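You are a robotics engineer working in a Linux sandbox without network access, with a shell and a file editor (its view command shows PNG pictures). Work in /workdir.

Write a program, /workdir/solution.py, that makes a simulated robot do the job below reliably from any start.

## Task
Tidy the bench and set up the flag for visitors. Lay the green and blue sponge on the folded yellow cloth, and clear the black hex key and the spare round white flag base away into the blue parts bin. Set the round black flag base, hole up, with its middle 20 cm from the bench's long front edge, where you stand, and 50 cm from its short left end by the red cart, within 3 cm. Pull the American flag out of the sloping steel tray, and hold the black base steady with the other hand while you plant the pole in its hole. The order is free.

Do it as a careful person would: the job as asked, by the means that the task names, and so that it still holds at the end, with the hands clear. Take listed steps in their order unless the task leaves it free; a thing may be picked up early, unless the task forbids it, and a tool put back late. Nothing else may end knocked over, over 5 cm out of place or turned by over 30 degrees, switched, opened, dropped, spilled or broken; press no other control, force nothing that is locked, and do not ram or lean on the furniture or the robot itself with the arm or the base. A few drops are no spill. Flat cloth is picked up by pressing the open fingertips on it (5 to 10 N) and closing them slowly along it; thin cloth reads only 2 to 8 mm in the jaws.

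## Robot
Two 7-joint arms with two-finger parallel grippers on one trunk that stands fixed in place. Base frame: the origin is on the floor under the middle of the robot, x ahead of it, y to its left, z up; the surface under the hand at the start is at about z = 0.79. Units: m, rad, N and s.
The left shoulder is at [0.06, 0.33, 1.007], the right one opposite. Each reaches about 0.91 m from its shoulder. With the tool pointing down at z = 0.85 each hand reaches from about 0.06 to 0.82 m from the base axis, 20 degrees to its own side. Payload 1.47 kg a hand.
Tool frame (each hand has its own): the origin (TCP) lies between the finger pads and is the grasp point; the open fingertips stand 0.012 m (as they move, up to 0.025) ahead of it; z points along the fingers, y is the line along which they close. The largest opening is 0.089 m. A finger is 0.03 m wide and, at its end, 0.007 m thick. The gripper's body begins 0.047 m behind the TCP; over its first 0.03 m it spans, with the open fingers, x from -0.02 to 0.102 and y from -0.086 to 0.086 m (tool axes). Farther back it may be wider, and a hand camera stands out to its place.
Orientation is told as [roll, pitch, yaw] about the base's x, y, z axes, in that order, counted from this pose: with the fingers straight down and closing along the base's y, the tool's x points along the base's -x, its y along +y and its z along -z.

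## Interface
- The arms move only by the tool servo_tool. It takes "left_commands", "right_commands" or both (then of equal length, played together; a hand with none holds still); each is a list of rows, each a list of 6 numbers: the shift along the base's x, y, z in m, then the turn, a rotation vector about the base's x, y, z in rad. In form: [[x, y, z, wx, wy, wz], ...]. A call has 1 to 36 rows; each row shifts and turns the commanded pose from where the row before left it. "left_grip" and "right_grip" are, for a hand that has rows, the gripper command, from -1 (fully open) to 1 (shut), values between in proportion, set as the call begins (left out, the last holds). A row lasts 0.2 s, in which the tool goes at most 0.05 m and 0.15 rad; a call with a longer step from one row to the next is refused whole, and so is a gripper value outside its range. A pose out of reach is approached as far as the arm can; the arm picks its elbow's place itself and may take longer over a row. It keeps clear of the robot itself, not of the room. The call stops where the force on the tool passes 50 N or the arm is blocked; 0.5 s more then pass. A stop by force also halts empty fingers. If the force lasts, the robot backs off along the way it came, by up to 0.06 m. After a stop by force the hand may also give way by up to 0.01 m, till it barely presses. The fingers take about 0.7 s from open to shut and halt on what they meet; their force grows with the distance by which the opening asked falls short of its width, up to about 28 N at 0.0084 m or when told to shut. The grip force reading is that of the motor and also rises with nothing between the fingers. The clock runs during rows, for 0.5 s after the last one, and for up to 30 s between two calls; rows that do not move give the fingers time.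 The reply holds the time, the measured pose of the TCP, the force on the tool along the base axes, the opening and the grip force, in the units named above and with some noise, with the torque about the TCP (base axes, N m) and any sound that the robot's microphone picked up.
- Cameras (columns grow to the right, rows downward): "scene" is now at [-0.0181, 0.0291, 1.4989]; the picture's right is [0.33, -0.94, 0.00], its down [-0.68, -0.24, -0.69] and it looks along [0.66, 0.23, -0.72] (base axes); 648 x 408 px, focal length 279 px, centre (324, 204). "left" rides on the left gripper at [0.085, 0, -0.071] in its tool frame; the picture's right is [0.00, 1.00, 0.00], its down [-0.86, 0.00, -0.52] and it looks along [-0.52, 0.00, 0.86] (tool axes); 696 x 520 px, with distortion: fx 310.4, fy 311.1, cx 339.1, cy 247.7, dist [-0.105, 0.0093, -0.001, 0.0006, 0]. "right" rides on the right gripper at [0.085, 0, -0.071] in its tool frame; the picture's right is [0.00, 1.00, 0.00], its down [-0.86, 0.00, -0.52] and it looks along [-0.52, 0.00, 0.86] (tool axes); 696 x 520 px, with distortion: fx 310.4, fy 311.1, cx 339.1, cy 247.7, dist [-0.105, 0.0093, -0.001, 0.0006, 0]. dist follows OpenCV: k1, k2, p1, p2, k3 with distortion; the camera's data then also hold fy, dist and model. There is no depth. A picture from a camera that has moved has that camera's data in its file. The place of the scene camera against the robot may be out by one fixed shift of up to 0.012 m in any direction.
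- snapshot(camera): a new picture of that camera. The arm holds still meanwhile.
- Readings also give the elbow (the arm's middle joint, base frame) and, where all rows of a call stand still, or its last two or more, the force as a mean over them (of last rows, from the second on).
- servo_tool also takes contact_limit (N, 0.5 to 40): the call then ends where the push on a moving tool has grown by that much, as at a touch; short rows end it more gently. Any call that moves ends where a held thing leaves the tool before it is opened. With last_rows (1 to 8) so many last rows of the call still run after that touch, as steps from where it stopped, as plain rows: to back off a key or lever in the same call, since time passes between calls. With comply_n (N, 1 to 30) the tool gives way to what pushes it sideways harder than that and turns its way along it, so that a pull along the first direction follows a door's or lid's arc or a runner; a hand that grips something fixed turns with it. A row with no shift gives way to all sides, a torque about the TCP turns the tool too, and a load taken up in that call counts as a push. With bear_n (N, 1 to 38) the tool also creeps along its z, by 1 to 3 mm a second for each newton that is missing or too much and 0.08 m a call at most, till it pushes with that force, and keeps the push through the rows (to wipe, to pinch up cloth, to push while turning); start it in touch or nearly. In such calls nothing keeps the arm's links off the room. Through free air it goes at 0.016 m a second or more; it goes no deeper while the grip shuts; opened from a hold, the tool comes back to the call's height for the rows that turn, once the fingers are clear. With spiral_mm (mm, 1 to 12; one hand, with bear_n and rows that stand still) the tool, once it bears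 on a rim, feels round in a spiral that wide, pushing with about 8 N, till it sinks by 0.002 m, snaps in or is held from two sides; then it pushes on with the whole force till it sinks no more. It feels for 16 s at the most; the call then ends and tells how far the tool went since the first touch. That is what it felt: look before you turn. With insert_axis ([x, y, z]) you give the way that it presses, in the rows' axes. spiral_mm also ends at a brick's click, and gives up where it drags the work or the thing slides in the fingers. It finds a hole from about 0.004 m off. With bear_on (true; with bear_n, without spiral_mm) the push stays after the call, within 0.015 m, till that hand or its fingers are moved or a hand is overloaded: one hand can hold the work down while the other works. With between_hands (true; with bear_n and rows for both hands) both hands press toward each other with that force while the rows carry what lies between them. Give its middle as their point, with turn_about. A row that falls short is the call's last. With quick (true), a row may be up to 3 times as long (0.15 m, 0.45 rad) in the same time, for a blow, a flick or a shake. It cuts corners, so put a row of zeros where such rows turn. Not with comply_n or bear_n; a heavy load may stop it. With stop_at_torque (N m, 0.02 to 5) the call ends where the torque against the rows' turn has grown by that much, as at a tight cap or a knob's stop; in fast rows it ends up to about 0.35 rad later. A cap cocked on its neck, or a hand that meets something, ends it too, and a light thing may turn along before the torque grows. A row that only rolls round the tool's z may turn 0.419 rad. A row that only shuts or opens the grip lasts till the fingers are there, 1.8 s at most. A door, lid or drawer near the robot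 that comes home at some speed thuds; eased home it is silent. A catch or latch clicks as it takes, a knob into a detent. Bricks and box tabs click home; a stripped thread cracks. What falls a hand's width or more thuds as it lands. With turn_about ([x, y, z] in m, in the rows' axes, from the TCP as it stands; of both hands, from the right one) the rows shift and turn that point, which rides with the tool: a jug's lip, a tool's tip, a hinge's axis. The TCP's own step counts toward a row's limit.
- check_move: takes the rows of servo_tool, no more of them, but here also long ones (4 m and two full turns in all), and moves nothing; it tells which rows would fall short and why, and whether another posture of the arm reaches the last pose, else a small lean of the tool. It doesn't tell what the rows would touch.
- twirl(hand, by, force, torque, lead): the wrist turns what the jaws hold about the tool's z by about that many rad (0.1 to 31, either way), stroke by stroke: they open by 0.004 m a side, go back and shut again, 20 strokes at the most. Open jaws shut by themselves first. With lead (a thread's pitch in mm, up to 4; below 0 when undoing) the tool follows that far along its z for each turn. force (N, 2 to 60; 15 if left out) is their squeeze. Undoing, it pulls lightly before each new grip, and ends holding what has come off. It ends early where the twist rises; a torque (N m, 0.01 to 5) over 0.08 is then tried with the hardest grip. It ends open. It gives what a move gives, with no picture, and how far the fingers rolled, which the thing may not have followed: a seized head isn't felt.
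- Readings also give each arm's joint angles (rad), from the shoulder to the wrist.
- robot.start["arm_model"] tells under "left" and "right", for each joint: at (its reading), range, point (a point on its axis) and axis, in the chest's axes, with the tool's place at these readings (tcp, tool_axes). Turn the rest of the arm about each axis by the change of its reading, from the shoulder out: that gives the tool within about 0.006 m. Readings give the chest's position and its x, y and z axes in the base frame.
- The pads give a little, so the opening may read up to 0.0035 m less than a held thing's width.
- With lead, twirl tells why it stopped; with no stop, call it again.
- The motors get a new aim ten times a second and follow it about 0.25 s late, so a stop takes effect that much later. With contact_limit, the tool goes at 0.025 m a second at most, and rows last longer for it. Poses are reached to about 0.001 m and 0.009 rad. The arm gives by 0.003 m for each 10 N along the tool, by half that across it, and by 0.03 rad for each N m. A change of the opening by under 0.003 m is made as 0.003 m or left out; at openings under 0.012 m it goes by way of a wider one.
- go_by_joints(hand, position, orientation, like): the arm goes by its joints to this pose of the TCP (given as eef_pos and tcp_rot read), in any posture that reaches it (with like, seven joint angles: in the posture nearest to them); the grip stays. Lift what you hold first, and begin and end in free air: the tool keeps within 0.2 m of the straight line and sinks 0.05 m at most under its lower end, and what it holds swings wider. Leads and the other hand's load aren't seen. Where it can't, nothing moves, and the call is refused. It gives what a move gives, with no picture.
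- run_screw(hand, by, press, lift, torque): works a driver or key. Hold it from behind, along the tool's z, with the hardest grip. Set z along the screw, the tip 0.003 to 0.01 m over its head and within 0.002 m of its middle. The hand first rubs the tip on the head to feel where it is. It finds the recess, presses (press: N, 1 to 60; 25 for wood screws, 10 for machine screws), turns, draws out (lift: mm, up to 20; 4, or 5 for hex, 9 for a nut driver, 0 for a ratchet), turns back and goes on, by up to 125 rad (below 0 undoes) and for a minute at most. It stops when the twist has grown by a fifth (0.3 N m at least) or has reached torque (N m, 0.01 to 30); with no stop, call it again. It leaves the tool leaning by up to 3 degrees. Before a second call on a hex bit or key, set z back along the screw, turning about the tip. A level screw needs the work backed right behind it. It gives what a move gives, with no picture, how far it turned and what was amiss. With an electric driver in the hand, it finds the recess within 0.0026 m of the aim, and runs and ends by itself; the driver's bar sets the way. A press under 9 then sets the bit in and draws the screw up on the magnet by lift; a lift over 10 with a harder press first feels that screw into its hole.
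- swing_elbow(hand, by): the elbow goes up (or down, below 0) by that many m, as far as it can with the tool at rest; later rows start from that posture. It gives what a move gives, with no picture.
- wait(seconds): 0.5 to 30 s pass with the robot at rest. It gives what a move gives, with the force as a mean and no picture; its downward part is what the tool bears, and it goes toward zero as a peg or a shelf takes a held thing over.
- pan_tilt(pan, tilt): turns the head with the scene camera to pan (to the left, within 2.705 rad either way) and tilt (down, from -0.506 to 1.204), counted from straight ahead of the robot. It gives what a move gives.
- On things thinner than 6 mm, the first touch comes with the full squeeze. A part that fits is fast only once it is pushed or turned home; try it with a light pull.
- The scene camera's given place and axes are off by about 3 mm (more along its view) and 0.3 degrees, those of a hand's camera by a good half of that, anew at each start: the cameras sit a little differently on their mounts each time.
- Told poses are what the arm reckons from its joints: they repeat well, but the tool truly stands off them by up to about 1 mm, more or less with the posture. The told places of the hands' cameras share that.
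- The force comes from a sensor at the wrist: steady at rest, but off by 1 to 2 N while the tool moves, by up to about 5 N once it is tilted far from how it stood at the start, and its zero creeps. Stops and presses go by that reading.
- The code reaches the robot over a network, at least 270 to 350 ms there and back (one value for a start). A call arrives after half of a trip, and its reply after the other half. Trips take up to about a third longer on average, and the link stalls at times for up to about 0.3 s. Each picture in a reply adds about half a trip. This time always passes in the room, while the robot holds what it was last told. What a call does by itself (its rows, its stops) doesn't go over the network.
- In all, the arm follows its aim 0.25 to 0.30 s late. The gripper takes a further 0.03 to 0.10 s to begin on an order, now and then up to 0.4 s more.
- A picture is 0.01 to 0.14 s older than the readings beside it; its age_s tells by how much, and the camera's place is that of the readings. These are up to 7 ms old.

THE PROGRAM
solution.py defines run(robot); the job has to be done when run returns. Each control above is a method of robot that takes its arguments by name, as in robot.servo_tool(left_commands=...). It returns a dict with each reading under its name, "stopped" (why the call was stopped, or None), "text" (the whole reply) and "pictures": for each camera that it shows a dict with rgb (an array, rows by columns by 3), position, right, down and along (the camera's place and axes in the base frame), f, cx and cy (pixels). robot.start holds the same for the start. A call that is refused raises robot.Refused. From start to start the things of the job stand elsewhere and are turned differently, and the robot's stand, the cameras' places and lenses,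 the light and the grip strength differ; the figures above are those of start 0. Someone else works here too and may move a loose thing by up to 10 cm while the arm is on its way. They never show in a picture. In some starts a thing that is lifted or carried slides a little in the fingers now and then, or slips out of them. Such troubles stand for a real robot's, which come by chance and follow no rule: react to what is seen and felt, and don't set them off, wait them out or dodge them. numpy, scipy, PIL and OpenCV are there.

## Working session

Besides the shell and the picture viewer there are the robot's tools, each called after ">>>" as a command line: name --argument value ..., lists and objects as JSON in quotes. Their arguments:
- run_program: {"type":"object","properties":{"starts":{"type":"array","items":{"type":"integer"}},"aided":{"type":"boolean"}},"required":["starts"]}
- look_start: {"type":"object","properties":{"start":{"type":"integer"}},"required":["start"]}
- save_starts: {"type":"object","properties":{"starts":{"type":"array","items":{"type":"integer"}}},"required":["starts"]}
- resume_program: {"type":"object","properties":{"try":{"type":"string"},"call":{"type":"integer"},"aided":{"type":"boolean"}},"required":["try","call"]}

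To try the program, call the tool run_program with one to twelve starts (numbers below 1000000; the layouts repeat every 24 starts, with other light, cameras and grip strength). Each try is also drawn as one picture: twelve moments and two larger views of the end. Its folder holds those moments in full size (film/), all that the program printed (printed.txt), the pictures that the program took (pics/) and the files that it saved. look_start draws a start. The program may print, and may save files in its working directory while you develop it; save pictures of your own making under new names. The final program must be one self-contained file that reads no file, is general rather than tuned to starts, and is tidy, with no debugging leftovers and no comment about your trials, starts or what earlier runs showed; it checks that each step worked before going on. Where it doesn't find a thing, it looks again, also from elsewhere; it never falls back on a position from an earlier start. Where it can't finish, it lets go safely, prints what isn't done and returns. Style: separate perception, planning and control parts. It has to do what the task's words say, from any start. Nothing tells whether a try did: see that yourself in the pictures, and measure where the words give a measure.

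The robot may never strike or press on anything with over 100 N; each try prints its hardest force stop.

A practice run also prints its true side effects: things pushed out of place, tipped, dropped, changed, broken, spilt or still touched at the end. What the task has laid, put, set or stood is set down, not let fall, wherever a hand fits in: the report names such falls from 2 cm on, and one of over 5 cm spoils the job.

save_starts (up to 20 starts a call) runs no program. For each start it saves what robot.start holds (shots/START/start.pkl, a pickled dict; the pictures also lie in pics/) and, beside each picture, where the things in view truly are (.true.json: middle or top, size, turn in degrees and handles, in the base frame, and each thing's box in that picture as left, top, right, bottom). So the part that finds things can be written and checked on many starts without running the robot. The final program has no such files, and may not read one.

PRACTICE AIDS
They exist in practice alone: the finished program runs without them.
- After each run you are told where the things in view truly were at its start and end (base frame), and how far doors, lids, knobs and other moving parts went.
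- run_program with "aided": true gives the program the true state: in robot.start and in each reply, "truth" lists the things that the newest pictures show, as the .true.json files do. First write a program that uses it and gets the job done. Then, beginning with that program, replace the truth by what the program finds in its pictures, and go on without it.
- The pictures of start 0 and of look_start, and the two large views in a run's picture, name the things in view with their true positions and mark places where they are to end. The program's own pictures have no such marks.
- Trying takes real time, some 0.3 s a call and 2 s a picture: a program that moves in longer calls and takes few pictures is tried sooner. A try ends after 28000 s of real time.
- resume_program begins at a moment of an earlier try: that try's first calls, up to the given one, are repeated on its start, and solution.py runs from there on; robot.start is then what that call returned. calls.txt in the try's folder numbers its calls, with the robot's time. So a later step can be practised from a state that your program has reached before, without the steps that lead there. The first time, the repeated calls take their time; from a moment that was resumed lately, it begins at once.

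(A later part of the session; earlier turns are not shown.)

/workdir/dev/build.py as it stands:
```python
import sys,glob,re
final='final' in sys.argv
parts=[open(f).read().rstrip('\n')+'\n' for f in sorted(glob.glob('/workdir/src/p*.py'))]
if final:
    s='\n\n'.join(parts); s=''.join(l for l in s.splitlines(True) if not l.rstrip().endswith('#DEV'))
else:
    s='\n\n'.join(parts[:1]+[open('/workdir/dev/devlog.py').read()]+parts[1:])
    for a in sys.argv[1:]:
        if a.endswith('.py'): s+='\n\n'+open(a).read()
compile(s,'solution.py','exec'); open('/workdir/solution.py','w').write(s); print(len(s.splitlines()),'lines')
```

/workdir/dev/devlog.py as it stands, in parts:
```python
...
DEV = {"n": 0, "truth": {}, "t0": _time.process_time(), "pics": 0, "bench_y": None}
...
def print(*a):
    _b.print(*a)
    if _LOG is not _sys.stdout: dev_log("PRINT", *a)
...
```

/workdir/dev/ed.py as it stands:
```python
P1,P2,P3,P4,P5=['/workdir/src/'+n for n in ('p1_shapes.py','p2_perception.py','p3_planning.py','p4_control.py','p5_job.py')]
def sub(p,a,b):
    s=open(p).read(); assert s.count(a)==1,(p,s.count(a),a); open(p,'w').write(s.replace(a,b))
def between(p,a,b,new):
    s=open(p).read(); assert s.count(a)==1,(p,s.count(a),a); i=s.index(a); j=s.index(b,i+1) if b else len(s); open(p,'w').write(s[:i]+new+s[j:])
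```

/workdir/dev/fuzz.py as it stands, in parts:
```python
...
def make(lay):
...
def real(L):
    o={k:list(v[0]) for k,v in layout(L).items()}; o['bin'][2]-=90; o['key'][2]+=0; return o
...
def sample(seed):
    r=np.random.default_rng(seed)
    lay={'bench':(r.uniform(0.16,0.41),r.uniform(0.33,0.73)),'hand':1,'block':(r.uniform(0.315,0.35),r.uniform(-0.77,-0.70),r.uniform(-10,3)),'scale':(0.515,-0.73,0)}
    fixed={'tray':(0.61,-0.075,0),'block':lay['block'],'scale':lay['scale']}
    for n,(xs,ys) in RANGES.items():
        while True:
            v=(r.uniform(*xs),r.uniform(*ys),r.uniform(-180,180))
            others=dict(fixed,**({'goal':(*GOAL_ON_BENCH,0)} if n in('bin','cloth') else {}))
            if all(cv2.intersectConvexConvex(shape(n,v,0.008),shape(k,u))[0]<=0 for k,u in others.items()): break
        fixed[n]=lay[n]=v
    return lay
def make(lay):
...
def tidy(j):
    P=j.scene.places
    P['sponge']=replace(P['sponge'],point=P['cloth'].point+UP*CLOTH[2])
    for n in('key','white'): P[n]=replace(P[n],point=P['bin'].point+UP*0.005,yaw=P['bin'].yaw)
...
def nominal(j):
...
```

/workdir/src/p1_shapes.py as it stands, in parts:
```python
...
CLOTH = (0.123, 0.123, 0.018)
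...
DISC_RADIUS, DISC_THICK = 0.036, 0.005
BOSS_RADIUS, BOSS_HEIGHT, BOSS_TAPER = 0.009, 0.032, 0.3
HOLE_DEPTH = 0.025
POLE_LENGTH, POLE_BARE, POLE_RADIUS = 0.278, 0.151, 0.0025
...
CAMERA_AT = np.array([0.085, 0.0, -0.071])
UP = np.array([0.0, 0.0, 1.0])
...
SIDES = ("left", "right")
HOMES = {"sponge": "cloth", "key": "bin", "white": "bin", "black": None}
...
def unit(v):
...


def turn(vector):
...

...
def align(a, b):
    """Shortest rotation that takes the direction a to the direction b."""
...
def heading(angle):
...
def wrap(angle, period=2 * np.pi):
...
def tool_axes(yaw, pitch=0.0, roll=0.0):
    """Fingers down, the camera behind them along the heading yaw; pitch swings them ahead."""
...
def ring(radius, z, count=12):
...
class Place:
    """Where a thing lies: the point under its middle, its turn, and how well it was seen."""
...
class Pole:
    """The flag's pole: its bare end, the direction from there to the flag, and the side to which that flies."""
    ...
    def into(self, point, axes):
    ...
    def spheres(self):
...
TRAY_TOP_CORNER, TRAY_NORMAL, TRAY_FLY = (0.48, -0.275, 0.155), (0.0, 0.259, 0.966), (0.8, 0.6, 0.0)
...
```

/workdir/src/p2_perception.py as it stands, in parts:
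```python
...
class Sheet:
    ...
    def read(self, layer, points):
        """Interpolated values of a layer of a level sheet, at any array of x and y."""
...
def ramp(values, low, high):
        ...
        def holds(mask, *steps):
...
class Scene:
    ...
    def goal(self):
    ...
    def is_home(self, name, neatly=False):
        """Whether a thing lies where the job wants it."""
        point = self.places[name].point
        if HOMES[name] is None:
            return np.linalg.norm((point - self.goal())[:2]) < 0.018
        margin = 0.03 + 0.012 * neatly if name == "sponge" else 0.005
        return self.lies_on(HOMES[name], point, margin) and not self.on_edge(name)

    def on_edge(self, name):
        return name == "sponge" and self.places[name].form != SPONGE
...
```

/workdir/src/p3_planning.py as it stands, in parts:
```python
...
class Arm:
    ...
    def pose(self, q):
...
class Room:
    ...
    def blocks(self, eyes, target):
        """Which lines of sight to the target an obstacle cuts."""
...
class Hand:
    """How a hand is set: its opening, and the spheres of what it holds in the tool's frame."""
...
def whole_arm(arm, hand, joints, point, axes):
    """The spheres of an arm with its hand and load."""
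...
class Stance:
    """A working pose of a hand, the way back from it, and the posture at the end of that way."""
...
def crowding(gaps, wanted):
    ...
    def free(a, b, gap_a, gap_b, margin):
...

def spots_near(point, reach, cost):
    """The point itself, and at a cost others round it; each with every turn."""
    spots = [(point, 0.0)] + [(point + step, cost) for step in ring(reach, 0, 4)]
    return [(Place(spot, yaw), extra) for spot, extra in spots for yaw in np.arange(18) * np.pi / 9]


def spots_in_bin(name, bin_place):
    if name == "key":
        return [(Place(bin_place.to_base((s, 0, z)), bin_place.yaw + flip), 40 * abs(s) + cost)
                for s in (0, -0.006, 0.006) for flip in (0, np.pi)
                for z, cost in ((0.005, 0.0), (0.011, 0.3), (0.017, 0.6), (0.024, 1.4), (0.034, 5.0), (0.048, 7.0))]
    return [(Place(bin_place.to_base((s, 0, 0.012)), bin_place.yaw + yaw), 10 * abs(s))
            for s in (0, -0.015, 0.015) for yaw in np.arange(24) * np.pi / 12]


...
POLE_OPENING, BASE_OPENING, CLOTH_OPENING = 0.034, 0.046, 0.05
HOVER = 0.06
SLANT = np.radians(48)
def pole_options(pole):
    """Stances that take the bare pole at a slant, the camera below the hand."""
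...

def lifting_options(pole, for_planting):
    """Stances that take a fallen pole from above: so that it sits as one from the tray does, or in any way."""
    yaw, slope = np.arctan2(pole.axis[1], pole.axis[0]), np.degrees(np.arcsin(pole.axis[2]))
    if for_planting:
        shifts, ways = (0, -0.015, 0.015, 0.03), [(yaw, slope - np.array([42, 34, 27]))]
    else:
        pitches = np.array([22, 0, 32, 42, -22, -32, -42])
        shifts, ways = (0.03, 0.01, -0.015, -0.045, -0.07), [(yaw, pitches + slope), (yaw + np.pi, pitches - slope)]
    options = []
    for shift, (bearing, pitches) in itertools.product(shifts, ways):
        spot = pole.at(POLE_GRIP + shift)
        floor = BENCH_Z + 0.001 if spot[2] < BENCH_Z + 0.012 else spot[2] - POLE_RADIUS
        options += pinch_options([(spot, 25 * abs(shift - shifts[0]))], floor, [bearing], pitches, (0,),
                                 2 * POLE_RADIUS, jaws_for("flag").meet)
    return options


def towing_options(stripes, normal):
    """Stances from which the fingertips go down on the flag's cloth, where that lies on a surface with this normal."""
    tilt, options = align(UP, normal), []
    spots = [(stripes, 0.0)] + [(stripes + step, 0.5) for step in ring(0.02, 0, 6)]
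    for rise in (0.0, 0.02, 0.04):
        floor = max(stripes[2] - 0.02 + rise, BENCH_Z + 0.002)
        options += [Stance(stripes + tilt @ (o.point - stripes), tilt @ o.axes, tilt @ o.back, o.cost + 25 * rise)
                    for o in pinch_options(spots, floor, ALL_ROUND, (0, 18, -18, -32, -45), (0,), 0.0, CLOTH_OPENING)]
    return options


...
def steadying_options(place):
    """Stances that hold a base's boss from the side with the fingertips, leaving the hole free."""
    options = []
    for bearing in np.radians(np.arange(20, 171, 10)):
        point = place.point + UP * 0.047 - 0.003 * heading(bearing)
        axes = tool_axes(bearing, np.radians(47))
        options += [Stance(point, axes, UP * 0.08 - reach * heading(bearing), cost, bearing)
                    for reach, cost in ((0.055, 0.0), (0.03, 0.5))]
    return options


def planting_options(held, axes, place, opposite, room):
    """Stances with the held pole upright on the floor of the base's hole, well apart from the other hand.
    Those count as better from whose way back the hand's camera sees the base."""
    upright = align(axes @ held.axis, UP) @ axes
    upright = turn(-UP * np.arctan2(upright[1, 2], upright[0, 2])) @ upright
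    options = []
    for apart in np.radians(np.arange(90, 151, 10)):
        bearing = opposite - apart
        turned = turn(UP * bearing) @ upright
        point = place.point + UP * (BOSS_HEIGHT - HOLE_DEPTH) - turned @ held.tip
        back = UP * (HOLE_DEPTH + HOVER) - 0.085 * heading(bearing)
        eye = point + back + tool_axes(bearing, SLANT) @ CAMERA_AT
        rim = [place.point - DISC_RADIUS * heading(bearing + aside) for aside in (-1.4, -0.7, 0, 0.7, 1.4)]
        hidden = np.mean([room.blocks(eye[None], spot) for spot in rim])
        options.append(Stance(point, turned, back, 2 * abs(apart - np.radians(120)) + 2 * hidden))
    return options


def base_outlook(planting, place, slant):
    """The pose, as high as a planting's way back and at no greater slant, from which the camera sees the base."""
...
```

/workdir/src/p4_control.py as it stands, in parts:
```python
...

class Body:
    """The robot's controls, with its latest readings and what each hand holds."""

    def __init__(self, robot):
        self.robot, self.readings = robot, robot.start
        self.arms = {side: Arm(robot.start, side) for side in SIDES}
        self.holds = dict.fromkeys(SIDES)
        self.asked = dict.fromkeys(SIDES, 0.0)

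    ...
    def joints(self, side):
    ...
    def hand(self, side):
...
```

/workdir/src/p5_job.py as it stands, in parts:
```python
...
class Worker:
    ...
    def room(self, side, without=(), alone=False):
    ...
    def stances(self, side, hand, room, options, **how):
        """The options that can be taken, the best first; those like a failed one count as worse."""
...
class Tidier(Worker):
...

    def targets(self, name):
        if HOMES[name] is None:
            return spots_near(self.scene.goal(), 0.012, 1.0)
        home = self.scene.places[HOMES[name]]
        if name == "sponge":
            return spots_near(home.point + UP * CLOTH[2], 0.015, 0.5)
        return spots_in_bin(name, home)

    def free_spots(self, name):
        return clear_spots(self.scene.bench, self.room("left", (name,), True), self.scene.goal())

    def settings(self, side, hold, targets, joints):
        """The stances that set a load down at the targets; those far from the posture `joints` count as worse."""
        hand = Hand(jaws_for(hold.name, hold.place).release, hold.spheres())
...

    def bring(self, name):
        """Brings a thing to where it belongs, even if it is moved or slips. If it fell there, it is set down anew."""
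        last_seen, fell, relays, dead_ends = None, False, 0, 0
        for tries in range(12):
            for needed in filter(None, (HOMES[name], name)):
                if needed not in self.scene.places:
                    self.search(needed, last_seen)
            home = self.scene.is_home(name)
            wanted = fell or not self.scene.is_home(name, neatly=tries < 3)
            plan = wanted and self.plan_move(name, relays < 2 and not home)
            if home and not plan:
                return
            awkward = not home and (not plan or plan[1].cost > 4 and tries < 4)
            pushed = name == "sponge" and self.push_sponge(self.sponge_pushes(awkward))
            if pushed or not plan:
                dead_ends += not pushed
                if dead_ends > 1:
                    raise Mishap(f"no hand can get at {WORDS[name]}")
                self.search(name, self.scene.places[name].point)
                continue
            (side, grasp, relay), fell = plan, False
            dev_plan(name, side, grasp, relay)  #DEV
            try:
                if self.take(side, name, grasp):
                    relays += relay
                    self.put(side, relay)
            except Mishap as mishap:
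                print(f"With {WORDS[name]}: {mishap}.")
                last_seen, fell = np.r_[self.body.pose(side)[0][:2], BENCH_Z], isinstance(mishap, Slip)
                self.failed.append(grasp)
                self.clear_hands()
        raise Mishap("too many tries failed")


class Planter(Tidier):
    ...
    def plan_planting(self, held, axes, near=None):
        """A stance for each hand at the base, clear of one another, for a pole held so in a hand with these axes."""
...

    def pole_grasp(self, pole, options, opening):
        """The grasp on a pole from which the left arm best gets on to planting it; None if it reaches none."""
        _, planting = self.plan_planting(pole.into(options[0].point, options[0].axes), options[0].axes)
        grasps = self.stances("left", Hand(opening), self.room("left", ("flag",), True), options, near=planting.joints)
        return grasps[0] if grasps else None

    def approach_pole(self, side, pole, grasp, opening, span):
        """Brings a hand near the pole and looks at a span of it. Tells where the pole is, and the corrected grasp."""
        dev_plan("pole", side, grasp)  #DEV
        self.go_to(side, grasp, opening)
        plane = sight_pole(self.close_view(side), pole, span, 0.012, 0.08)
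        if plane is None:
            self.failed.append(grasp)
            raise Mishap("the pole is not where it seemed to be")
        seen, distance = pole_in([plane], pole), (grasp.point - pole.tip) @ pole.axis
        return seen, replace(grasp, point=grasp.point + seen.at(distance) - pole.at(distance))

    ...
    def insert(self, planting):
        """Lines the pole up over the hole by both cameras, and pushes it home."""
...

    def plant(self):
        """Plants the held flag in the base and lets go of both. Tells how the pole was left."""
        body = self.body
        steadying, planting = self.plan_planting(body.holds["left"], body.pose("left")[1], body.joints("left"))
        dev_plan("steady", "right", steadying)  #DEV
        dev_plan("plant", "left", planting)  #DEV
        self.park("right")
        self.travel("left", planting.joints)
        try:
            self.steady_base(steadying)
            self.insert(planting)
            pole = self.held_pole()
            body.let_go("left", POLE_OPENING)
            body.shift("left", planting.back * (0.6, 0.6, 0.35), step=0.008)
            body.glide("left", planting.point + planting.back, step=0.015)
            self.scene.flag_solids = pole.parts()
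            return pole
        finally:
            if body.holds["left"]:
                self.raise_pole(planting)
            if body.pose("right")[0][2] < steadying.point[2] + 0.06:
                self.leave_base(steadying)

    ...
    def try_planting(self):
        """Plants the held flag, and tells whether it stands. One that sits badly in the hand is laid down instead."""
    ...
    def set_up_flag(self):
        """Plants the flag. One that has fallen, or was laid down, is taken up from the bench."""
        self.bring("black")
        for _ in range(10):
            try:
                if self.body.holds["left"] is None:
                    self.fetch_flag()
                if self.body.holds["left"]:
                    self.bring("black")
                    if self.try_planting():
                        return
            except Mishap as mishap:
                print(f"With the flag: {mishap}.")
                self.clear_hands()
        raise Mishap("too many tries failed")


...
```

```bash
cd /workdir; cat > dev/f_map.py <<'E'
# for a layout: which steadying bearings and planting bearings are feasible on their own
import sys; sys.path.insert(0,'/workdir/dev')
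from fuzz import *
def lay_of(n): return real(int(n[1:])) if n[0]=='L' else sample(int(n))
def show(n):
    lay=lay_of(n); j=make(lay); tidy(j); held,axes=nominal(j); place=j.scene.places['black']; room=j.room('right',('black','flag'),True)
    print(n,'bench',np.round(lay['bench'][:2],2),'bin',np.round(lay['bin'],2),'cloth',np.round(lay['cloth'][:2],2))
    for side in SIDES:
      out=[]
      for b in range(-180,180,10):
        bearing=np.radians(b); point = place.point + UP * 0.047 - 0.003 * heading(bearing); ax=tool_axes(bearing,np.radians(47))
        st=j.stances(side,Hand(BASE_OPENING),room,[Stance(point, ax, UP * 0.08 - r * heading(bearing), c, bearing) for r,c in ((0.055,0),(0.03,.5))],thorough=True)
        if st: out.append(f"{b}:{st[0].cost:.1f}")
      print('  steady',side,' '.join(out))
    out=[]; upright = align(axes @ held.axis, UP) @ axes; upright = turn(-UP * np.arctan2(upright[1, 2], upright[0, 2])) @ upright
    for b in range(-180,180,10):
        bearing=np.radians(b); turned = turn(UP * bearing) @ upright
        point = place.point + UP * (BOSS_HEIGHT - HOLE_DEPTH) - turned @ held.tip; back = UP * (HOLE_DEPTH + HOVER) - 0.085 * heading(bearing)
        st=j.stances('left',Hand(0.005,held.spheres()[5:]),room,[Stance(point,turned,back)],thorough=True)
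        if st: out.append(f"{b}:{st[0].cost:.1f}")
    print('  plant',' '.join(out))
if __name__=='__main__':
    for n in sys.argv[1:]: show(n)
E
python3 dev/f_map.py L14 L15 L23 L17 L10 L18 3 6 26 50
```

```text
L14 bench [0.16 0.58] bin [   0.07   -0.57 -106.  ] cloth [ 0.06 -0.16]
  steady left -180:0.1 -170:0.2 -160:0.3 -150:0.4 -140:0.7 -130:0.2 -120:0.2 -110:0.2 -100:0.2 -90:0.2 -80:0.7 -70:3.3 80:2.0 90:1.6 100:0.4 110:0.2 120:0.1 130:0.1 140:0.1 150:0.1 160:0.1 170:0.1
  steady right -180:0.2 -170:0.9 -160:2.7 -90:2.0 -80:1.6 -70:4.3 80:1.9 90:1.6 100:0.4 110:0.2 120:0.2 130:0.2 140:0.2 150:0.2 160:0.2 170:0.2
  plant -180:0.0 -170:0.0 -160:0.0 -150:0.1 -140:0.1 -130:0.1 -120:0.1 -110:0.1 -100:0.1 -90:0.1 -80:0.1 60:2.6 80:1.3 90:0.2 100:0.1 110:0.7 120:1.8 160:1.4 170:0.4
L15 bench [0.21 0.43] bin [  0.21  -0.63 -90.  ] cloth [ 0.13 -0.16]
  steady left -150:2.0 -140:1.3 -130:0.7 -120:0.4 -110:0.3 -100:0.3 -90:0.3 -80:0.3 -70:0.6 -60:1.2 -40:1.5 -30:2.1
  steady right -150:2.0 -140:1.2 -130:0.9 -120:0.4 -110:0.2 -100:0.2 -90:0.2 -80:0.3 -70:0.3 -60:0.5 -50:0.8 -40:0.9 -30:2.0
  plant -160:2.5 -150:0.1 -140:0.1 -130:0.1 -120:0.1 -110:0.1 -100:0.1 -90:0.1 -80:0.3 -70:0.3 -60:0.7 -40:0.8 -30:1.7
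L23 bench [0.31 0.33] bin [   0.07   -0.48 -257.  ] cloth [ 0.09 -0.18]
  steady left -130:0.2 -120:0.2 -110:0.2 -100:0.2 -90:1.2 -80:1.7 -70:1.9 -60:2.8
  steady right -180:2.0 -140:1.6 -130:0.8 -120:0.5 -110:0.2 -100:0.2 -90:1.1 -80:1.6 -70:1.7 -60:2.6 90:2.3 100:1.3 110:0.3 120:0.2 130:0.2 140:0.2 150:0.1 160:0.6 170:1.1
  plant -130:1.2 -120:0.1 -110:0.1 -100:0.1 -90:0.1 -80:0.1 -70:0.3 -60:1.2 -50:4.5 -30:2.8
L17 bench [0.31 0.33] bin [   0.15   -0.65 -198.  ] cloth [ 0.14 -0.32]
  steady left -130:0.2 -120:0.2 -110:0.3 -100:2.0 -50:2.4 10:2.5 20:3.6
  steady right -180:2.0 -140:1.6 -130:0.8 -120:0.5 -110:0.3 -100:1.9 -50:1.2 -40:0.5 -30:0.2 -20:0.2 -10:0.2 0:0.3 10:0.5 120:1.8 130:0.2 140:0.2 150:0.1 160:0.6 170:1.1
  plant -130:1.2 -120:0.1 -110:0.1 -100:0.1 -90:0.1 -80:0.1 -70:0.3 -60:1.1 -50:4.4 -30:2.7
L10 bench [0.41 0.43] bin [  0.09  -0.48 -94.  ] cloth [ 0.11 -0.07]
  steady left -120:1.2 -110:1.6 -100:2.4
  steady right 90:2.7 100:1.6 110:0.9 120:0.2 130:1.3
  plant -110:0.1 -100:0.1 -90:0.1 -80:0.2 -70:0.2 -60:0.3 -50:0.4 -40:1.5 -30:2.4 -20:0.3 -10:0.3 0:1.1 10:1.9 20:2.0 30:0.4 40:0.2
L18 bench [0.26 0.58] bin [ 0.09 -0.51 79.  ] cloth [ 0.16 -0.12]
  steady left -180:0.8 -170:0.4 -160:0.3 -150:0.5 -140:0.7 -130:0.2 -120:1.6 -110:1.6 80:2.8 90:1.5 100:1.2 110:0.6 120:1.2 130:2.3 170:1.6
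  steady right 80:2.8 90:1.6 100:1.2 110:0.2 120:0.2 130:0.2 140:0.2 150:0.2 160:1.0
  plant -150:0.0 -140:0.0 -130:0.1 -120:0.1 -110:0.1 -100:0.1 -90:0.1 -80:0.1 -70:0.1 -60:0.1 -50:0.3 -40:0.9 -20:0.5 -10:0.2 0:0.2 10:0.1 20:0.9 30:2.6 50:0.6 60:1.7 70:0.1 80:0.1 90:0.9
3 bench [0.18 0.42] bin [  0.18  -0.64 -39.16] cloth [ 0.17 -0.21]
  steady left -180:0.9 -170:0.3 -160:0.4 -150:0.6 -140:0.7 -130:0.3 -120:0.3 -110:0.3 -100:0.3 -90:0.3 -80:1.0 -70:2.2 -60:0.8 -40:3.4
  steady right -180:0.1 -170:0.1 -160:0.3 -150:0.2 -140:0.6 -130:0.2 -120:0.1 -110:0.2 -100:0.2 -90:0.2 -80:0.3 -70:0.3 -60:0.3 -50:0.7 -40:1.2 140:2.3 150:1.6 160:1.0 170:0.2
  plant -160:0.2 -150:0.0 -140:0.1 -130:0.1 -120:0.1 -110:0.1 -100:0.1 -90:0.3 -80:0.3 -70:0.3 -60:1.2 -40:1.5 -30:2.0
6 bench [0.29 0.47] bin [   0.17   -0.63 -161.38] cloth [ 0.25 -0.33]
  steady left -150:1.0 -140:1.3 -60:0.6 -50:0.7 -30:0.7 -20:0.3 -10:1.7 0:2.5
  steady right -60:0.6 -50:0.3 -40:0.3 -30:0.3 -20:0.3 -10:0.8 0:1.6
  plant -140:0.5 -130:0.1 -120:0.1 -110:0.1 -100:0.1 -90:0.1 -80:0.1 -70:0.1 -60:0.1 -50:0.7 -30:0.6 -20:0.1 -10:0.2 0:2.0 50:1.4 60:1.5
26 bench [0.28 0.42] bin [ 0.15 -0.61  2.36] cloth [ 0.14 -0.07]
  steady left -150:1.1 -140:0.7 -130:0.2 -120:0.2 -110:0.2 -100:0.2 -90:0.2 -80:0.3 -70:0.3 -60:0.4 -50:1.0 -30:2.8 -20:3.2
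  steady right -180:3.9 -120:1.8 -110:0.7 -100:0.2 -90:0.2 -80:0.2 -70:0.3 -60:0.3 -50:0.3 -40:0.3 -30:0.8 -20:1.6
  plant -140:0.5 -130:0.1 -120:0.1 -110:0.1 -100:0.1 -90:0.1 -80:0.1 -70:0.1 -60:0.7 -50:1.2 -30:0.5 -20:0.8 -10:2.7 0:3.0 50:3.3
50 bench [0.36 0.66] bin [ 0.16 -0.66 20.01] cloth [ 0.15 -0.26]
  steady left -150:1.8 -140:0.7 -130:0.2 -120:0.2 -110:0.2 -100:0.2 -90:0.2 -80:0.2 -70:0.2 -60:0.2 -50:0.2 -40:0.2 -30:0.7 -10:0.8 0:0.2 10:1.2 20:1.6 30:1.6 40:2.3 80:3.2
  steady right -40:1.5 -30:0.3 -20:0.6 -10:1.1 0:1.5 10:2.0 20:2.9 40:4.0 80:3.3
  plant -130:0.9 -120:0.0 -110:0.1 -100:0.1 -90:0.1 -80:0.1 -70:0.1 -60:0.1 -50:0.1 -40:0.1 -30:0.5 -10:0.7 0:0.1 10:0.1 20:0.1 30:0.1 40:0.4 50:0.3 60:0.3 70:0.2 80:0.2 90:0.7
```

```bash
cd /workdir; python3 - <<'E'
import sys; sys.path.insert(0,'dev')
from ed import *
sub(P3,"    for bearing in np.radians(np.arange(20, 171, 10)):\n        point = place.point + UP * 0.047","    for bearing in np.radians(np.arange(-30, 201, 10)):\n        point = place.point + UP * 0.047")
sub(P3,"    for apart in np.radians(np.arange(90, 151, 10)):\n        bearing = opposite - apart\n","    for apart, sense in itertools.product(np.radians(np.arange(80, 151, 10)), (1, -1)):\n        bearing = opposite - sense * apart\n")
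sub(P3,"2 * abs(apart - np.radians(120)) + 2 * hidden))","2 * abs(apart - np.radians(120)) + 2 * hidden + 1.5 * (sense < 0)))")
E
python3 dev/build.py
cat > dev/f_plant.py <<'E'
import sys; sys.path.insert(0,'/workdir/dev')
from fuzz import *
def plan(j,held,axes):
    try:
        s,p=j.plan_planting(held,axes); b=np.degrees(np.arctan2(p.axes[1,2],p.axes[0,2]))
        return s.cost+p.cost,f"steady {np.degrees(s.target):.0f} c {s.cost:.2f} plant {b:.0f} c {p.cost:.2f}"
    except Mishap: return 99,'FAIL'
def one(name,lay):
    j=make(lay); tidy(j); held,axes=nominal(j); t=time.time()
    c,res=plan(j,held,axes)
    if c>3.5:
        alts=[]
        for k,step in enumerate(ring(0.016,0,8)):
            j.scene.places['black']=Place(j.scene.goal()+step); alts.append((*plan(j,held,axes),k*45))
        a=min(alts); res+=f' | {a[2]} {a[1]}'
    print(name,'bench',np.round(lay['bench'][:2],2),'bin',np.round(lay['bin'],2),res,f'{time.time()-t:.1f}s',flush=True)
for n in sys.argv[1:]: one(n,real(int(n[1:])) if n[0]=='L' else sample(int(n)))
E
(python3 dev/f_plant.py L1 L3 L10 L14 L15 L17 L18 L20 L21 L22 L23 > /tmp/fp_real.txt 2>&1 &) ; python3 dev/f_plant.py 3 6 26 50 17 27 29 7 11 > /tmp/fp_a.txt 2>&1; sleep 20; cat /tmp/fp_real.txt /tmp/fp_a.txt
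```

```text
2794 lines
L1 bench [0.31 0.43] bin [ 0.07 -0.57 10.  ] steady 130 c 0.17 plant -110 c 2.36 7.8s
L3 bench [0.31 0.43] bin [   0.07   -0.56 -190.  ] steady 150 c 0.16 plant -90 c 2.37 5.9s
L10 bench [0.41 0.43] bin [  0.09  -0.48 -94.  ] steady 120 c 0.18 plant -110 c 2.71 4.2s
L14 bench [0.16 0.58] bin [   0.07   -0.57 -106.  ] steady 160 c 0.16 plant -80 c 2.39 12.1s
L15 bench [0.21 0.43] bin [  0.21  -0.63 -90.  ] steady -30 c 2.01 plant -150 c 0.83 0.7s
L17 bench [0.31 0.33] bin [   0.15   -0.65 -198.  ] steady 0 c 0.27 plant -120 c 0.86 3.9s
L18 bench [0.26 0.58] bin [ 0.09 -0.51 79.  ] steady 110 c 0.20 plant -130 c 2.34 3.5s
L20 bench [0.36 0.38] bin [   0.07   -0.6  -194.  ] steady 0 c 1.66 plant -120 c 0.86 3.7s
L21 bench [0.36 0.38] bin [  0.08  -0.57 -70.  ] steady 120 c 0.17 plant -120 c 2.36 3.4s
L22 bench [0.41 0.53] bin [   0.05   -0.5  -174.  ] steady 110 c 0.20 plant -10 c 2.50 2.0s
L23 bench [0.31 0.33] bin [   0.07   -0.48 -257.  ] steady 130 c 0.16 plant -110 c 2.37 3.4s
3 bench [0.18 0.42] bin [  0.18  -0.64 -39.16] steady 170 c 0.15 plant -70 c 2.58 6.3s
6 bench [0.29 0.47] bin [   0.17   -0.63 -161.38] steady -20 c 0.30 plant -130 c 1.19 1.6s
26 bench [0.28 0.42] bin [ 0.15 -0.61  2.36] steady -30 c 0.82 plant -130 c 1.54 1.7s
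50 bench [0.36 0.66] bin [ 0.16 -0.66 20.01] steady -20 c 0.58 plant -120 c 1.53 1.5s
17 bench [0.37 0.39] bin [  0.18  -0.67 -88.55] steady 0 c 0.25 plant -120 c 1.11 2.4s
27 bench [0.33 0.46] bin [   0.19   -0.68 -108.38] steady -20 c 0.21 plant -130 c 1.39 1.9s
29 bench [0.17 0.53] bin [  0.04  -0.53 -43.12] steady 110 c 0.21 plant -130 c 2.36 13.8s
7 bench [0.32 0.69] bin [  0.21  -0.68 115.64] steady -20 c 1.49 plant -130 c 1.17 2.1s
11 bench [0.19 0.53] bin [   0.22   -0.65 -133.28] steady 10 c 0.49 plant -110 c 0.88 1.3s
```

```bash
cd /workdir; python3 - <<'E'
import sys; sys.path.insert(0,'dev')
from ed import *
between(P3,"def steadying_options(place):","def base_outlook(",'''def steadying_options(place):
    """Stances that hold a base's boss from the side with the fingertips, leaving the hole free."""
    options = []
    for bearing in np.radians(np.arange(-40, 201, 10)):
        point = place.point + UP * 0.047 - 0.003 * heading(bearing)
        axes = tool_axes(bearing, np.radians(47))
        options += [Stance(point, axes, UP * 0.08 - reach * heading(bearing), cost + max(0.35 - bearing, 0), bearing)
                    for reach, cost in ((0.055, 0.0), (0.03, 0.5))]
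    return options


def planting_options(held, axes, place, room):
    """Stances with the held pole upright on the floor of the base's hole.
    Those count as better from whose way back the hand's camera sees the base."""
    upright = align(axes @ held.axis, UP) @ axes
    upright = turn(-UP * np.arctan2(upright[1, 2], upright[0, 2])) @ upright
    options = []
    for bearing in np.radians(np.arange(-160, 61, 10)):
        turned = turn(UP * bearing) @ upright
        point = place.point + UP * (BOSS_HEIGHT - HOLE_DEPTH) - turned @ held.tip
        back = UP * (HOLE_DEPTH + HOVER) - 0.085 * heading(bearing)
        eye = point + back + tool_axes(bearing, SLANT) @ CAMERA_AT
        rim = [place.point - DISC_RADIUS * heading(bearing + aside) for aside in (-1.4, -0.7, 0, 0.7, 1.4)]
        hidden = np.mean([room.blocks(eye[None], spot) for spot in rim])
        options.append(Stance(point, turned, back, 2 * hidden, bearing))
    return options


def room_taken(arm, hand, stance):
    """The spheres of an arm in a stance, and at the end of its way back."""
    return np.vstack([whole_arm(arm, hand, stance.working_joints, stance.point, stance.axes),
                      whole_arm(arm, hand, stance.joints, stance.point + stance.back, stance.axes)])


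def pair_up(arms, held, steadyings, plantings):
    """The cost and the stances with which the hands best work together at the base; None if they can't.
    Their cameras must look from different sides, and the flag had better not hang over the right hand."""
    pairs = []
    for steadying, planting in itertools.product(steadyings, plantings):
        apart = abs(wrap(steadying.target - planting.target))
        draped = -unit(planting.axes @ held.fly * (1, 1, 0)) @ heading(steadying.target)
        if np.radians(75) < apart < np.radians(155):
            pairs.append((steadying.cost + planting.cost + 2 * abs(apart - np.radians(120))
                          + 1.5 * ramp(draped, 0.3, 0.8), steadying, planting))
    best = None
    for cost, steadying, planting in sorted(pairs, key=lambda pair: pair[0]):
        if best and cost > best[0] - 0.1:
            break
        right = room_taken(arms["right"], Hand(BASE_OPENING), steadying)
        left = room_taken(arms["left"], Hand(2 * POLE_RADIUS), planting)
        gap = (np.linalg.norm(right[:, None, :3] - left[:, :3], axis=2) - right[:, 3:] - left[:, 3]).min()
        dev_gap(steadying, planting, cost, gap)  #DEV
        if gap > 0.004 and (best is None or cost + crowding(gap, 0.015) < best[0]):
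            best = cost + crowding(gap, 0.015), steadying, planting
    return best


''')
between(P5,"    def plan_planting(self, held, axes, near=None):","    def pole_grasp(",'''    def plan_planting(self, held, axes, place, near=None):
        """The cost and a stance for each hand at the base, for a pole held so in a hand with these axes; or None."""
        room = self.room("right", ("black", "flag"), True)
        steadyings = self.stances("right", Hand(BASE_OPENING), room, steadying_options(place), thorough=True)
        plantings = self.stances("left", Hand(2 * POLE_RADIUS, held.spheres()[5:]), room,
                                 planting_options(held, axes, place, room), thorough=True, near=near)
        return pair_up(self.body.arms, held, steadyings, plantings)

''')
s=open('dev/devlog.py').read()
if 'def dev_gap' not in s: open('dev/devlog.py','a').write('''def dev_gap(s, p, cost, gap):
    if DEV.get("gaps"): _b.print("   pair", round(np.degrees(s.target)), round(np.degrees(p.target)), round(float(cost), 2), round(float(gap), 4))
''')
E
python3 dev/build.py
cat > dev/f_plant.py <<'E'
import sys; sys.path.insert(0,'/workdir/dev')
from fuzz import *
import os; S.DEV['gaps']=os.environ.get('GAPS')
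def plan(j,held,axes,pl):
    r=j.plan_planting(held,axes,pl)
    if not r: return 99,'FAIL'
    c,s,p=r
    return c,f"{c:.2f} steady {np.degrees(s.target):.0f} c {s.cost:.2f} plant {np.degrees(p.target):.0f} c {p.cost:.2f}"
def one(name,lay):
    j=make(lay); tidy(j); held,axes=nominal(j); t=time.time()
    c,res=plan(j,held,axes,Place(j.scene.goal()))
    if c>2.0 and not S.DEV['gaps']:
        a=min([(*plan(j,held,axes,Place(j.scene.goal()+step)),k*45) for k,step in enumerate(ring(0.016,0,8))]); res+=f' | {a[2]} {a[1]}'
    print(name,'bench',np.round(lay['bench'][:2],2),'bin',np.round(lay['bin'],2),res,f'{time.time()-t:.1f}s',flush=True)
for n in sys.argv[1:]: one(n,real(int(n[1:])) if n[0]=='L' else sample(int(n)))
E
GAPS=1 python3 dev/f_plant.py L0 L14 L15 | awk '/pair/{n++; if(n>12) next} !/pair/{n=0} {print}'
```

```text
2816 lines
   pair 60 -60 0.37 0.0157
L0 bench [0.31 0.53] bin [  0.05  -0.43 -93.  ] 0.37 steady 60 c 0.27 plant -60 c 0.10 0.3s
   pair 160 -80 1.77 0.0157
L14 bench [0.16 0.58] bin [   0.07   -0.57 -106.  ] 1.77 steady 160 c 0.16 plant -80 c 0.11 0.2s
   pair -40 -150 2.37 0.0137
L15 bench [0.21 0.43] bin [  0.21  -0.63 -90.  ] 2.39 steady -40 c 1.97 plant -150 c 0.05 0.1s
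```

```bash
cd /workdir; (python3 dev/f_plant.py $(for i in $(seq 0 23); do echo L$i; done) $(seq 300 500) > /tmp/fp_real.txt 2>&1 &) ; python3 dev/f_plant.py $(seq 0 299) > /tmp/fp_a.txt 2>&1; sleep 5; grep ^L /tmp/fp_real.txt; cat /tmp/fp_real.txt /tmp/fp_a.txt | grep -v ^L | wc -l;  cat /tmp/fp_real.txt /tmp/fp_a.txt | grep -v ^L | grep '|'
```

```text
Still running in the background as job /tmp/bash_jobs.1000/1f88b7f0b7ab (pid 17565).
```

```bash
cat /tmp/fp_real.txt | head -30; wc -l /tmp/fp_*.txt; tail -2 /tmp/fp_a.txt /tmp/fp_real.txt; ps aux | grep f_plant | head
```

```text
L0 bench [0.31 0.53] bin [  0.05  -0.43 -93.  ] 0.37 steady 60 c 0.27 plant -60 c 0.10 0.4s
L1 bench [0.31 0.43] bin [ 0.07 -0.57 10.  ] 1.74 steady 130 c 0.17 plant -110 c 0.08 0.4s
L2 bench [0.21 0.73] bin [ 0.09 -0.33 17.  ] 0.75 steady 60 c 0.48 plant -60 c 0.27 0.5s
L3 bench [0.31 0.43] bin [   0.07   -0.56 -190.  ] 1.75 steady 150 c 0.16 plant -90 c 0.09 0.4s
L4 bench [0.36 0.68] bin [ 0.07 -0.37  1.  ] 0.34 steady 120 c 0.20 plant 0 c 0.13 0.5s
L5 bench [0.26 0.68] bin [ 0.08 -0.44 69.  ] 0.42 steady 130 c 0.19 plant 10 c 0.23 0.5s
L6 bench [0.31 0.53] bin [ 0.06 -0.37 53.  ] 0.28 steady 120 c 0.18 plant 0 c 0.09 0.5s
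L7 bench [0.31 0.53] bin [  0.06  -0.51 -79.  ] 0.47 steady 100 c 0.20 plant -20 c 0.27 0.5s
L8 bench [0.31 0.43] bin [  0.07  -0.52 -82.  ] 1.06 steady 100 c 0.18 plant -30 c 0.52 0.5s
L9 bench [0.26 0.48] bin [   0.09   -0.65 -153.  ] 1.29 steady -10 c 1.24 plant -130 c 0.05 0.6s
L10 bench [0.41 0.43] bin [  0.09  -0.48 -94.  ] 2.11 steady 120 c 0.18 plant -110 c 0.08 | 0 2.01 steady 100 c 0.24 plant -50 c 0.65 4.0s
L11 bench [0.26 0.48] bin [  0.06  -0.57 -53.  ] 0.77 steady 90 c 0.25 plant -30 c 0.52 0.5s
L12 bench [0.21 0.73] bin [   0.04   -0.42 -268.  ] 0.64 steady 60 c 0.48 plant -60 c 0.16 0.5s
L13 bench [0.21 0.53] bin [  0.06  -0.33 -97.  ] 0.34 steady 20 c 0.24 plant -100 c 0.10 0.5s
L14 bench [0.16 0.58] bin [   0.07   -0.57 -106.  ] 1.77 steady 160 c 0.16 plant -80 c 0.11 0.4s
L15 bench [0.21 0.43] bin [  0.21  -0.63 -90.  ] 2.39 steady -40 c 1.97 plant -150 c 0.05 | 90 1.28 steady -30 c 1.23 plant -150 c 0.05 2.6s
L16 bench [0.26 0.48] bin [   0.06   -0.49 -239.  ] 1.37 steady 100 c 0.40 plant -30 c 0.63 0.4s
L17 bench [0.31 0.33] bin [   0.15   -0.65 -198.  ] 0.70 steady 0 c 0.62 plant -120 c 0.08 0.3s
L18 bench [0.26 0.58] bin [ 0.09 -0.51 79.  ] 1.75 steady 110 c 0.20 plant -130 c 0.06 0.4s
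L19 bench [0.31 0.43] bin [   0.06   -0.38 -184.  ] 0.45 steady 50 c 0.22 plant -70 c 0.23 0.5s
L20 bench [0.36 0.38] bin [   0.07   -0.6  -194.  ] 1.75 steady 130 c 0.17 plant -110 c 0.08 0.3s
L21 bench [0.36 0.38] bin [  0.08  -0.57 -70.  ] 1.75 steady 120 c 0.17 plant -120 c 0.08 0.4s
L22 bench [0.41 0.53] bin [   0.05   -0.5  -174.  ] 2.02 steady 110 c 0.20 plant -10 c 1.82 | 0 1.21 steady 110 c 0.20 plant -10 c 1.01 3.2s
L23 bench [0.31 0.33] bin [   0.07   -0.48 -257.  ] 1.75 steady 130 c 0.16 plant -110 c 0.09 0.3s
300 bench [0.33 0.55] bin [  0.13  -0.34 153.6 ] 0.28 steady 120 c 0.19 plant 0 c 0.09 0.4s
301 bench [0.26 0.41] bin [   0.18   -0.64 -165.13] 0.82 steady -10 c 0.76 plant -130 c 0.06 0.4s
302 bench [0.35 0.61] bin [ 0.09 -0.42 74.85] 0.80 steady 120 c 0.20 plant 0 c 0.60 0.4s
303 bench [0.21 0.5 ] bin [  0.06  -0.52 121.98] 1.45 steady 120 c 0.32 plant -20 c 0.41 0.5s
304 bench [0.3  0.69] bin [   0.19   -0.62 -177.6 ] 4.96 steady -20 c 4.41 plant -130 c 0.12 | 90 3.46 steady 100 c 2.57 plant -40 c 0.16 3.9s
305 bench [0.34 0.61] bin [ 0.16 -0.33  6.07] 0.28 steady 130 c 0.19 plant 10 c 0.10 0.5s
  212 /tmp/fp_a.txt
  225 /tmp/fp_real.txt
  437 total
agent    17598  0.0  0.0   4320  2672 ?        S    08:09   0:00 grep f_planttail: option used in invalid context -- 2
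```

```bash
kill -- -$(cat /tmp/bash_jobs.1000/1f88b7f0b7ab/pid); cd /workdir; python3 - <<'E'
s=open('dev/fuzz.py').read()
s=s.replace("        while True:\n            v=(r","        for _ in range(300):\n            v=(r").replace("        fixed[n]=lay[n]=v","        else: return sample(seed+100000)\n        fixed[n]=lay[n]=v")
open('dev/fuzz.py','w').write(s)
E
cat /tmp/fp_real.txt /tmp/fp_a.txt | grep -v ^L | wc -l;  cat /tmp/fp_real.txt /tmp/fp_a.txt | grep -v ^L | grep '|' | awk '{print}' | grep -E "\] (FAIL|[3-9]\.|2\.[5-9])"
```

```text
413
304 bench [0.3  0.69] bin [   0.19   -0.62 -177.6 ] 4.96 steady -20 c 4.41 plant -130 c 0.12 | 90 3.46 steady 100 c 2.57 plant -40 c 0.16 3.9s
315 bench [0.36 0.68] bin [ 0.17 -0.65 89.63] 3.53 steady -10 c 3.12 plant -120 c 0.05 | 90 2.24 steady -10 c 1.72 plant -120 c 0.05 4.0s
336 bench [0.4  0.46] bin [   0.1    -0.6  -158.93] 3.30 steady 120 c 2.32 plant -10 c 0.63 | 45 1.70 steady 120 c 1.20 plant -10 c 0.14 3.8s
339 bench [0.23 0.69] bin [  0.13  -0.57 -36.63] FAIL | 45 4.24 steady 140 c 2.65 plant -100 c 0.09 2.7s
343 bench [0.36 0.36] bin [   0.09   -0.58 -119.74] 2.81 steady 130 c 1.23 plant -110 c 0.09 | 0 1.75 steady 130 c 0.17 plant -110 c 0.09 3.5s
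360 bench [0.39 0.68] bin [  0.09  -0.54 -38.88] FAIL | 315 3.23 steady 110 c 2.13 plant -30 c 0.38 2.5s
375 bench [0.39 0.7 ] bin [  0.21  -0.61 172.6 ] FAIL | 0 FAIL 3.2s
380 bench [0.21 0.34] bin [  0.21  -0.4  -27.12] 3.08 steady 110 c 0.20 plant -130 c 1.38 | 135 2.27 steady 80 c 0.23 plant -40 c 2.04 3.8s
412 bench [0.34 0.53] bin [ 0.11 -0.45 94.89] 2.62 steady 130 c 1.06 plant -110 c 0.06 | 315 1.69 steady 120 c 0.19 plant 0 c 1.51 4.1s
415 bench [0.35 0.62] bin [  0.1   -0.54 104.2 ] 2.88 steady 130 c 1.32 plant -110 c 0.06 | 0 1.83 steady 120 c 0.28 plant -120 c 0.05 4.0s
422 bench [0.31 0.61] bin [ 0.14 -0.64 98.94] 2.98 steady 140 c 2.63 plant 20 c 0.35 | 0 1.67 steady 130 c 1.58 plant 10 c 0.10 4.1s
427 bench [0.3  0.72] bin [ 0.21 -0.67 71.05] 5.26 steady -10 c 3.47 plant -140 c 0.12 | 0 2.46 steady 80 c 2.32 plant -40 c 0.14 4.3s
432 bench [0.32 0.57] bin [ 0.12 -0.61 69.5 ] FAIL | 0 3.07 steady 130 c 2.52 plant 0 c 0.19 3.4s
449 bench [0.38 0.4 ] bin [  0.13  -0.59 138.74] FAIL | 90 3.18 steady 130 c 1.70 plant -20 c 0.36 2.8s
457 bench [0.26 0.67] bin [ 0.23 -0.61 31.82] 3.55 steady 0 c 3.48 plant -120 c 0.07 | 180 2.48 steady 0 c 2.41 plant -120 c 0.07 3.4s
460 bench [0.16 0.66] bin [   0.19   -0.63 -111.91] FAIL | 0 FAIL 3.3s
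477 bench [0.37 0.6 ] bin [   0.1   -0.6 -121.7] FAIL | 45 2.22 steady 120 c 2.01 plant 0 c 0.21 3.0s
500 bench [0.3  0.67] bin [  0.12  -0.59 -20.83] FAIL | 45 4.94 steady -20 c 4.44 plant -130 c 0.12 2.8s
26 bench [0.28 0.42] bin [ 0.15 -0.61  2.36] 2.59 steady -30 c 1.69 plant -140 c 0.53 | 90 1.26 steady -20 c 0.96 plant -140 c 0.29 3.2s
41 bench [0.4  0.64] bin [ 0.1  -0.45 83.69] 2.50 steady 110 c 0.22 plant -110 c 0.06 | 270 2.00 steady 110 c 0.21 plant 0 c 1.42 3.0s
66 bench [0.39 0.61] bin [  0.2   -0.64 -22.49] 2.83 steady 0 c 2.66 plant -120 c 0.17 | 135 2.11 steady 0 c 2.06 plant -120 c 0.06 3.7s
68 bench [0.28 0.67] bin [ 0.17 -0.63  9.38] 3.26 steady 10 c 3.19 plant -110 c 0.07 | 45 2.41 steady 20 c 2.34 plant -100 c 0.08 3.7s
95 bench [0.3 0.7] bin [  0.13  -0.62 100.17] 3.31 steady 130 c 2.28 plant 10 c 1.04 | 0 1.55 steady 130 c 0.57 plant 0 c 0.63 3.1s
100 bench [0.37 0.57] bin [  0.17  -0.61 173.33] FAIL | 90 2.51 steady 0 c 2.45 plant -120 c 0.06 3.7s
134 bench [0.4  0.53] bin [ 0.08 -0.55 37.02] 4.47 steady 120 c 2.55 plant -110 c 0.07 | 315 2.34 steady 120 c 0.50 plant 0 c 1.84 3.3s
155 bench [0.24 0.66] bin [  0.11  -0.56 -32.92] FAIL | 0 3.36 steady 150 c 1.76 plant -90 c 0.10 3.1s
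179 bench [0.39 0.71] bin [  0.07  -0.56 136.19] 2.61 steady 110 c 1.95 plant 0 c 0.28 | 45 0.99 steady 100 c 0.55 plant -30 c 0.10 4.2s
180 bench [0.3 0.6] bin [  0.1   -0.53 111.28] 3.15 steady 140 c 1.57 plant -100 c 0.08 | 315 1.98 steady 140 c 0.41 plant -100 c 0.07 3.8s
184 bench [0.16 0.56] bin [  0.09  -0.54 -38.85] 2.53 steady 140 c 0.91 plant -100 c 0.11 | 90 1.77 steady 160 c 0.16 plant -80 c 0.11 3.8s
199 bench [0.33 0.57] bin [  0.22  -0.62 169.42] 5.22 steady -30 c 3.31 plant -130 c 0.13 | 45 2.21 steady -10 c 2.16 plant -130 c 0.05 3.6s
201 bench [0.41 0.54] bin [ 0.14 -0.62 15.41] 5.20 steady -20 c 2.33 plant -120 c 1.09 | 90 2.40 steady 0 c 1.96 plant -110 c 0.07 3.6s
```

```bash
cd /workdir; python3 - <<'E'
import sys; sys.path.insert(0,'dev')
from ed import *
sub(P3,"def lifting_options(pole, for_planting):",'''def usual_hold():
    """The pole in the tool's frame, and the tool's axes, as the flag is taken from the tray as a rule."""
    pole = Pole(np.zeros(3), UP, np.array(TRAY_FLY))
    grasp = min(pole_options(pole), key=lambda option: option.cost)
    return pole.into(grasp.point, grasp.axes), grasp.axes


def lifting_options(pole, for_planting):''')
between(P3,"def spots_near(point, reach, cost):","def spots_in_bin(",'''def turned_every_way(spots):
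    return [(Place(spot, yaw), cost) for spot, cost in spots for yaw in np.arange(18) * np.pi / 9]


def spots_near(point, reach, cost, count=4):
    """The point itself, and at a cost others round it."""
    return [(point, 0.0)] + [(point + step, cost) for step in ring(reach, 0, count)]


''')
sub(P3,"    spots = [(stripes, 0.0)] + [(stripes + step, 0.5) for step in ring(0.02, 0, 6)]\n","    spots = spots_near(stripes, 0.02, 0.5, 6)\n")
sub(P5,'''        if HOMES[name] is None:
            return spots_near(self.scene.goal(), 0.012, 1.0)
        home = self.scene.places[HOMES[name]]
        if name == "sponge":
            return spots_near(home.point + UP * CLOTH[2], 0.015, 0.5)
''','''        """The places, each with its cost, at which a thing may end."""
        home = self.scene.places[HOMES[name]]
        if name == "sponge":
            return turned_every_way(spots_near(home.point + UP * CLOTH[2], 0.015, 0.5))
''')
sub(P5,'''    def bring(self, name):
        """Brings a thing to where it belongs, even if it is moved or slips. If it fell there, it is set down anew."""
        last_seen, fell, relays, dead_ends = None, False, 0, 0
''','''    def bring(self, name, anew=False):
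        """Brings a thing to where it belongs, even if it is moved or slips. If it fell there, it is set down anew."""
        last_seen, relays, dead_ends = None, 0, 0
''')
sub(P5,"wanted = fell or not self","wanted = anew or not self")
sub(P5,"(side, grasp, relay), fell = plan, False","(side, grasp, relay), anew = plan, False")
sub(P5,"last_seen, fell = np.r_","last_seen, anew = np.r_")
sub(P5,'''    def free_spots(self, name):
        """The flag is laid''','''    def targets(self, name):
        """The black base goes to its goal, or a little aside where that leaves the hands more room to plant."""
        if name != "black":
            return super().targets(name)
        spots = []
        for spot, cost in spots_near(self.scene.goal(), 0.014, 0.8, 8):
            plan = self.plan_planting(*usual_hold(), Place(spot))
            spots.append((spot, cost + (plan[0] if plan else 10)))
        least = min(cost for _, cost in spots)
        return turned_every_way([(spot, cost - least) for spot, cost in spots])

    def free_spots(self, name):
        """The flag is laid''')
between(P5,"    def pole_grasp(","    def approach_pole(",'''    def pole_grasp(self, pole, options, opening):
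        """The grasp on a pole from which the left arm best gets on to planting it; None if it reaches none."""
        place = self.scene.places.get("black", Place(self.scene.goal()))
        plan = self.plan_planting(pole.into(options[0].point, options[0].axes), options[0].axes, place)
        grasps = self.stances("left", Hand(opening), self.room("left", ("flag",), True), options,
                              near=plan and plan[2].joints)
        return grasps[0] if grasps else None

''')
sub(P5,'''    def plant(self):
        """Plants the held flag in the base and lets go of both. Tells how the pole was left."""
        body = self.body
        steadying, planting = self.plan_planting(body.holds["left"], body.pose("left")[1], body.joints("left"))
''','''    def ready_base(self):
        """Sees that the base stands where both hands get at it, with the flag as it is held. Tells their stances."""
        body = self.body
        for anew in (False, True):
            self.bring("black", anew)
            plan = self.plan_planting(body.holds["left"], body.pose("left")[1], self.scene.places["black"],
                                      body.joints("left"))
            if plan:
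                return plan[1:]
        raise DeadEnd("the hands can't both get at the base")

    def plant(self):
        """Plants the held flag in the base and lets go of both. Tells how the pole was left."""
        body, (steadying, planting) = self.body, self.ready_base()
''')
sub(P5,'''                if self.body.holds["left"]:
                    self.bring("black")
                    if self.try_planting():
                        return
''','''                if self.body.holds["left"] and self.try_planting():
                    return
''')
sub(P4,'''class Body:''','''class DeadEnd(Exception):
    """A task can't be done, however often it is tried."""


class Body:''')
sub(P2,"self.goal())[:2]) < 0.018","self.goal())[:2]) < 0.019")
E
python3 dev/build.py; ls runs/072_start19/pics | sed -n 1,60p | grep png | tr '\n' ' '; cat runs/072_start19/printed.txt; sed -n 25,70p runs/072_start19/calls.txt | cut -c1-150
```

```text
2850 lines
000_left.png 000_right.png 000_scene.png 008_right.png 013_right.png 027_right.png 036_right.png 041_left.png 045_right.png 049_right.png 053_right.png 068_right.png 076_right.png 083_left.png 087_left.png 089_left.png 095_right.png 099_right.png 109_right.png 121_right.png 123_right.png 125_right.png 129_left.png 132_right.png 134_right.png 139_left.png 142_right.png 146_left.png 149_right.png 153_left.png With the hex key: the parts bin was not found.
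Not done: putting the hex key in the bin (the parts bin was not found).
Not done: putting the white base in the bin (the parts bin was not found).
25 67.6 s servo_tool
26 67.9 s snapshot
27 71.2 s go_by_joints
28 73.4 s go_by_joints
29 75.5 s go_by_joints
30 75.8 s snapshot
31 79.3 s go_by_joints
32 81.5 s go_by_joints
33 81.9 s snapshot
34 86.1 s servo_tool
35 87.4 s go_by_joints
36 87.8 s snapshot
37 89.4 s servo_tool
38 95.8 s servo_tool
39 96.3 s snapshot
40 98.7 s servo_tool
41 100.4 s servo_tool
42 104.9 s servo_tool
43 107.8 s servo_tool
44 110.7 s servo_tool
45 113.7 s servo_tool
46 116.5 s servo_tool
47 119.4 s servo_tool
48 122.5 s servo_tool
49 125.0 s servo_tool
50 125.3 s snapshot
51 126.7 s servo_tool
52 127.8 s servo_tool
53 132.6 s servo_tool
54 134.7 s servo_tool
55 136.4 s servo_tool
56 137.9 s servo_tool
57 138.2 s snapshot
58 146.3 s go_by_joints
59 149.0 s go_by_joints
60 151.3 s servo_tool
61 154.5 s go_by_joints
62 154.8 s snapshot
63 157.1 s servo_tool
64 163.4 s servo_tool
65 163.8 s snapshot
66 165.8 s servo_tool
67 166.1 s snapshot
68 173.4 s go_by_joints
69 176.3 s servo_tool
70 178.8 s go_by_joints
```

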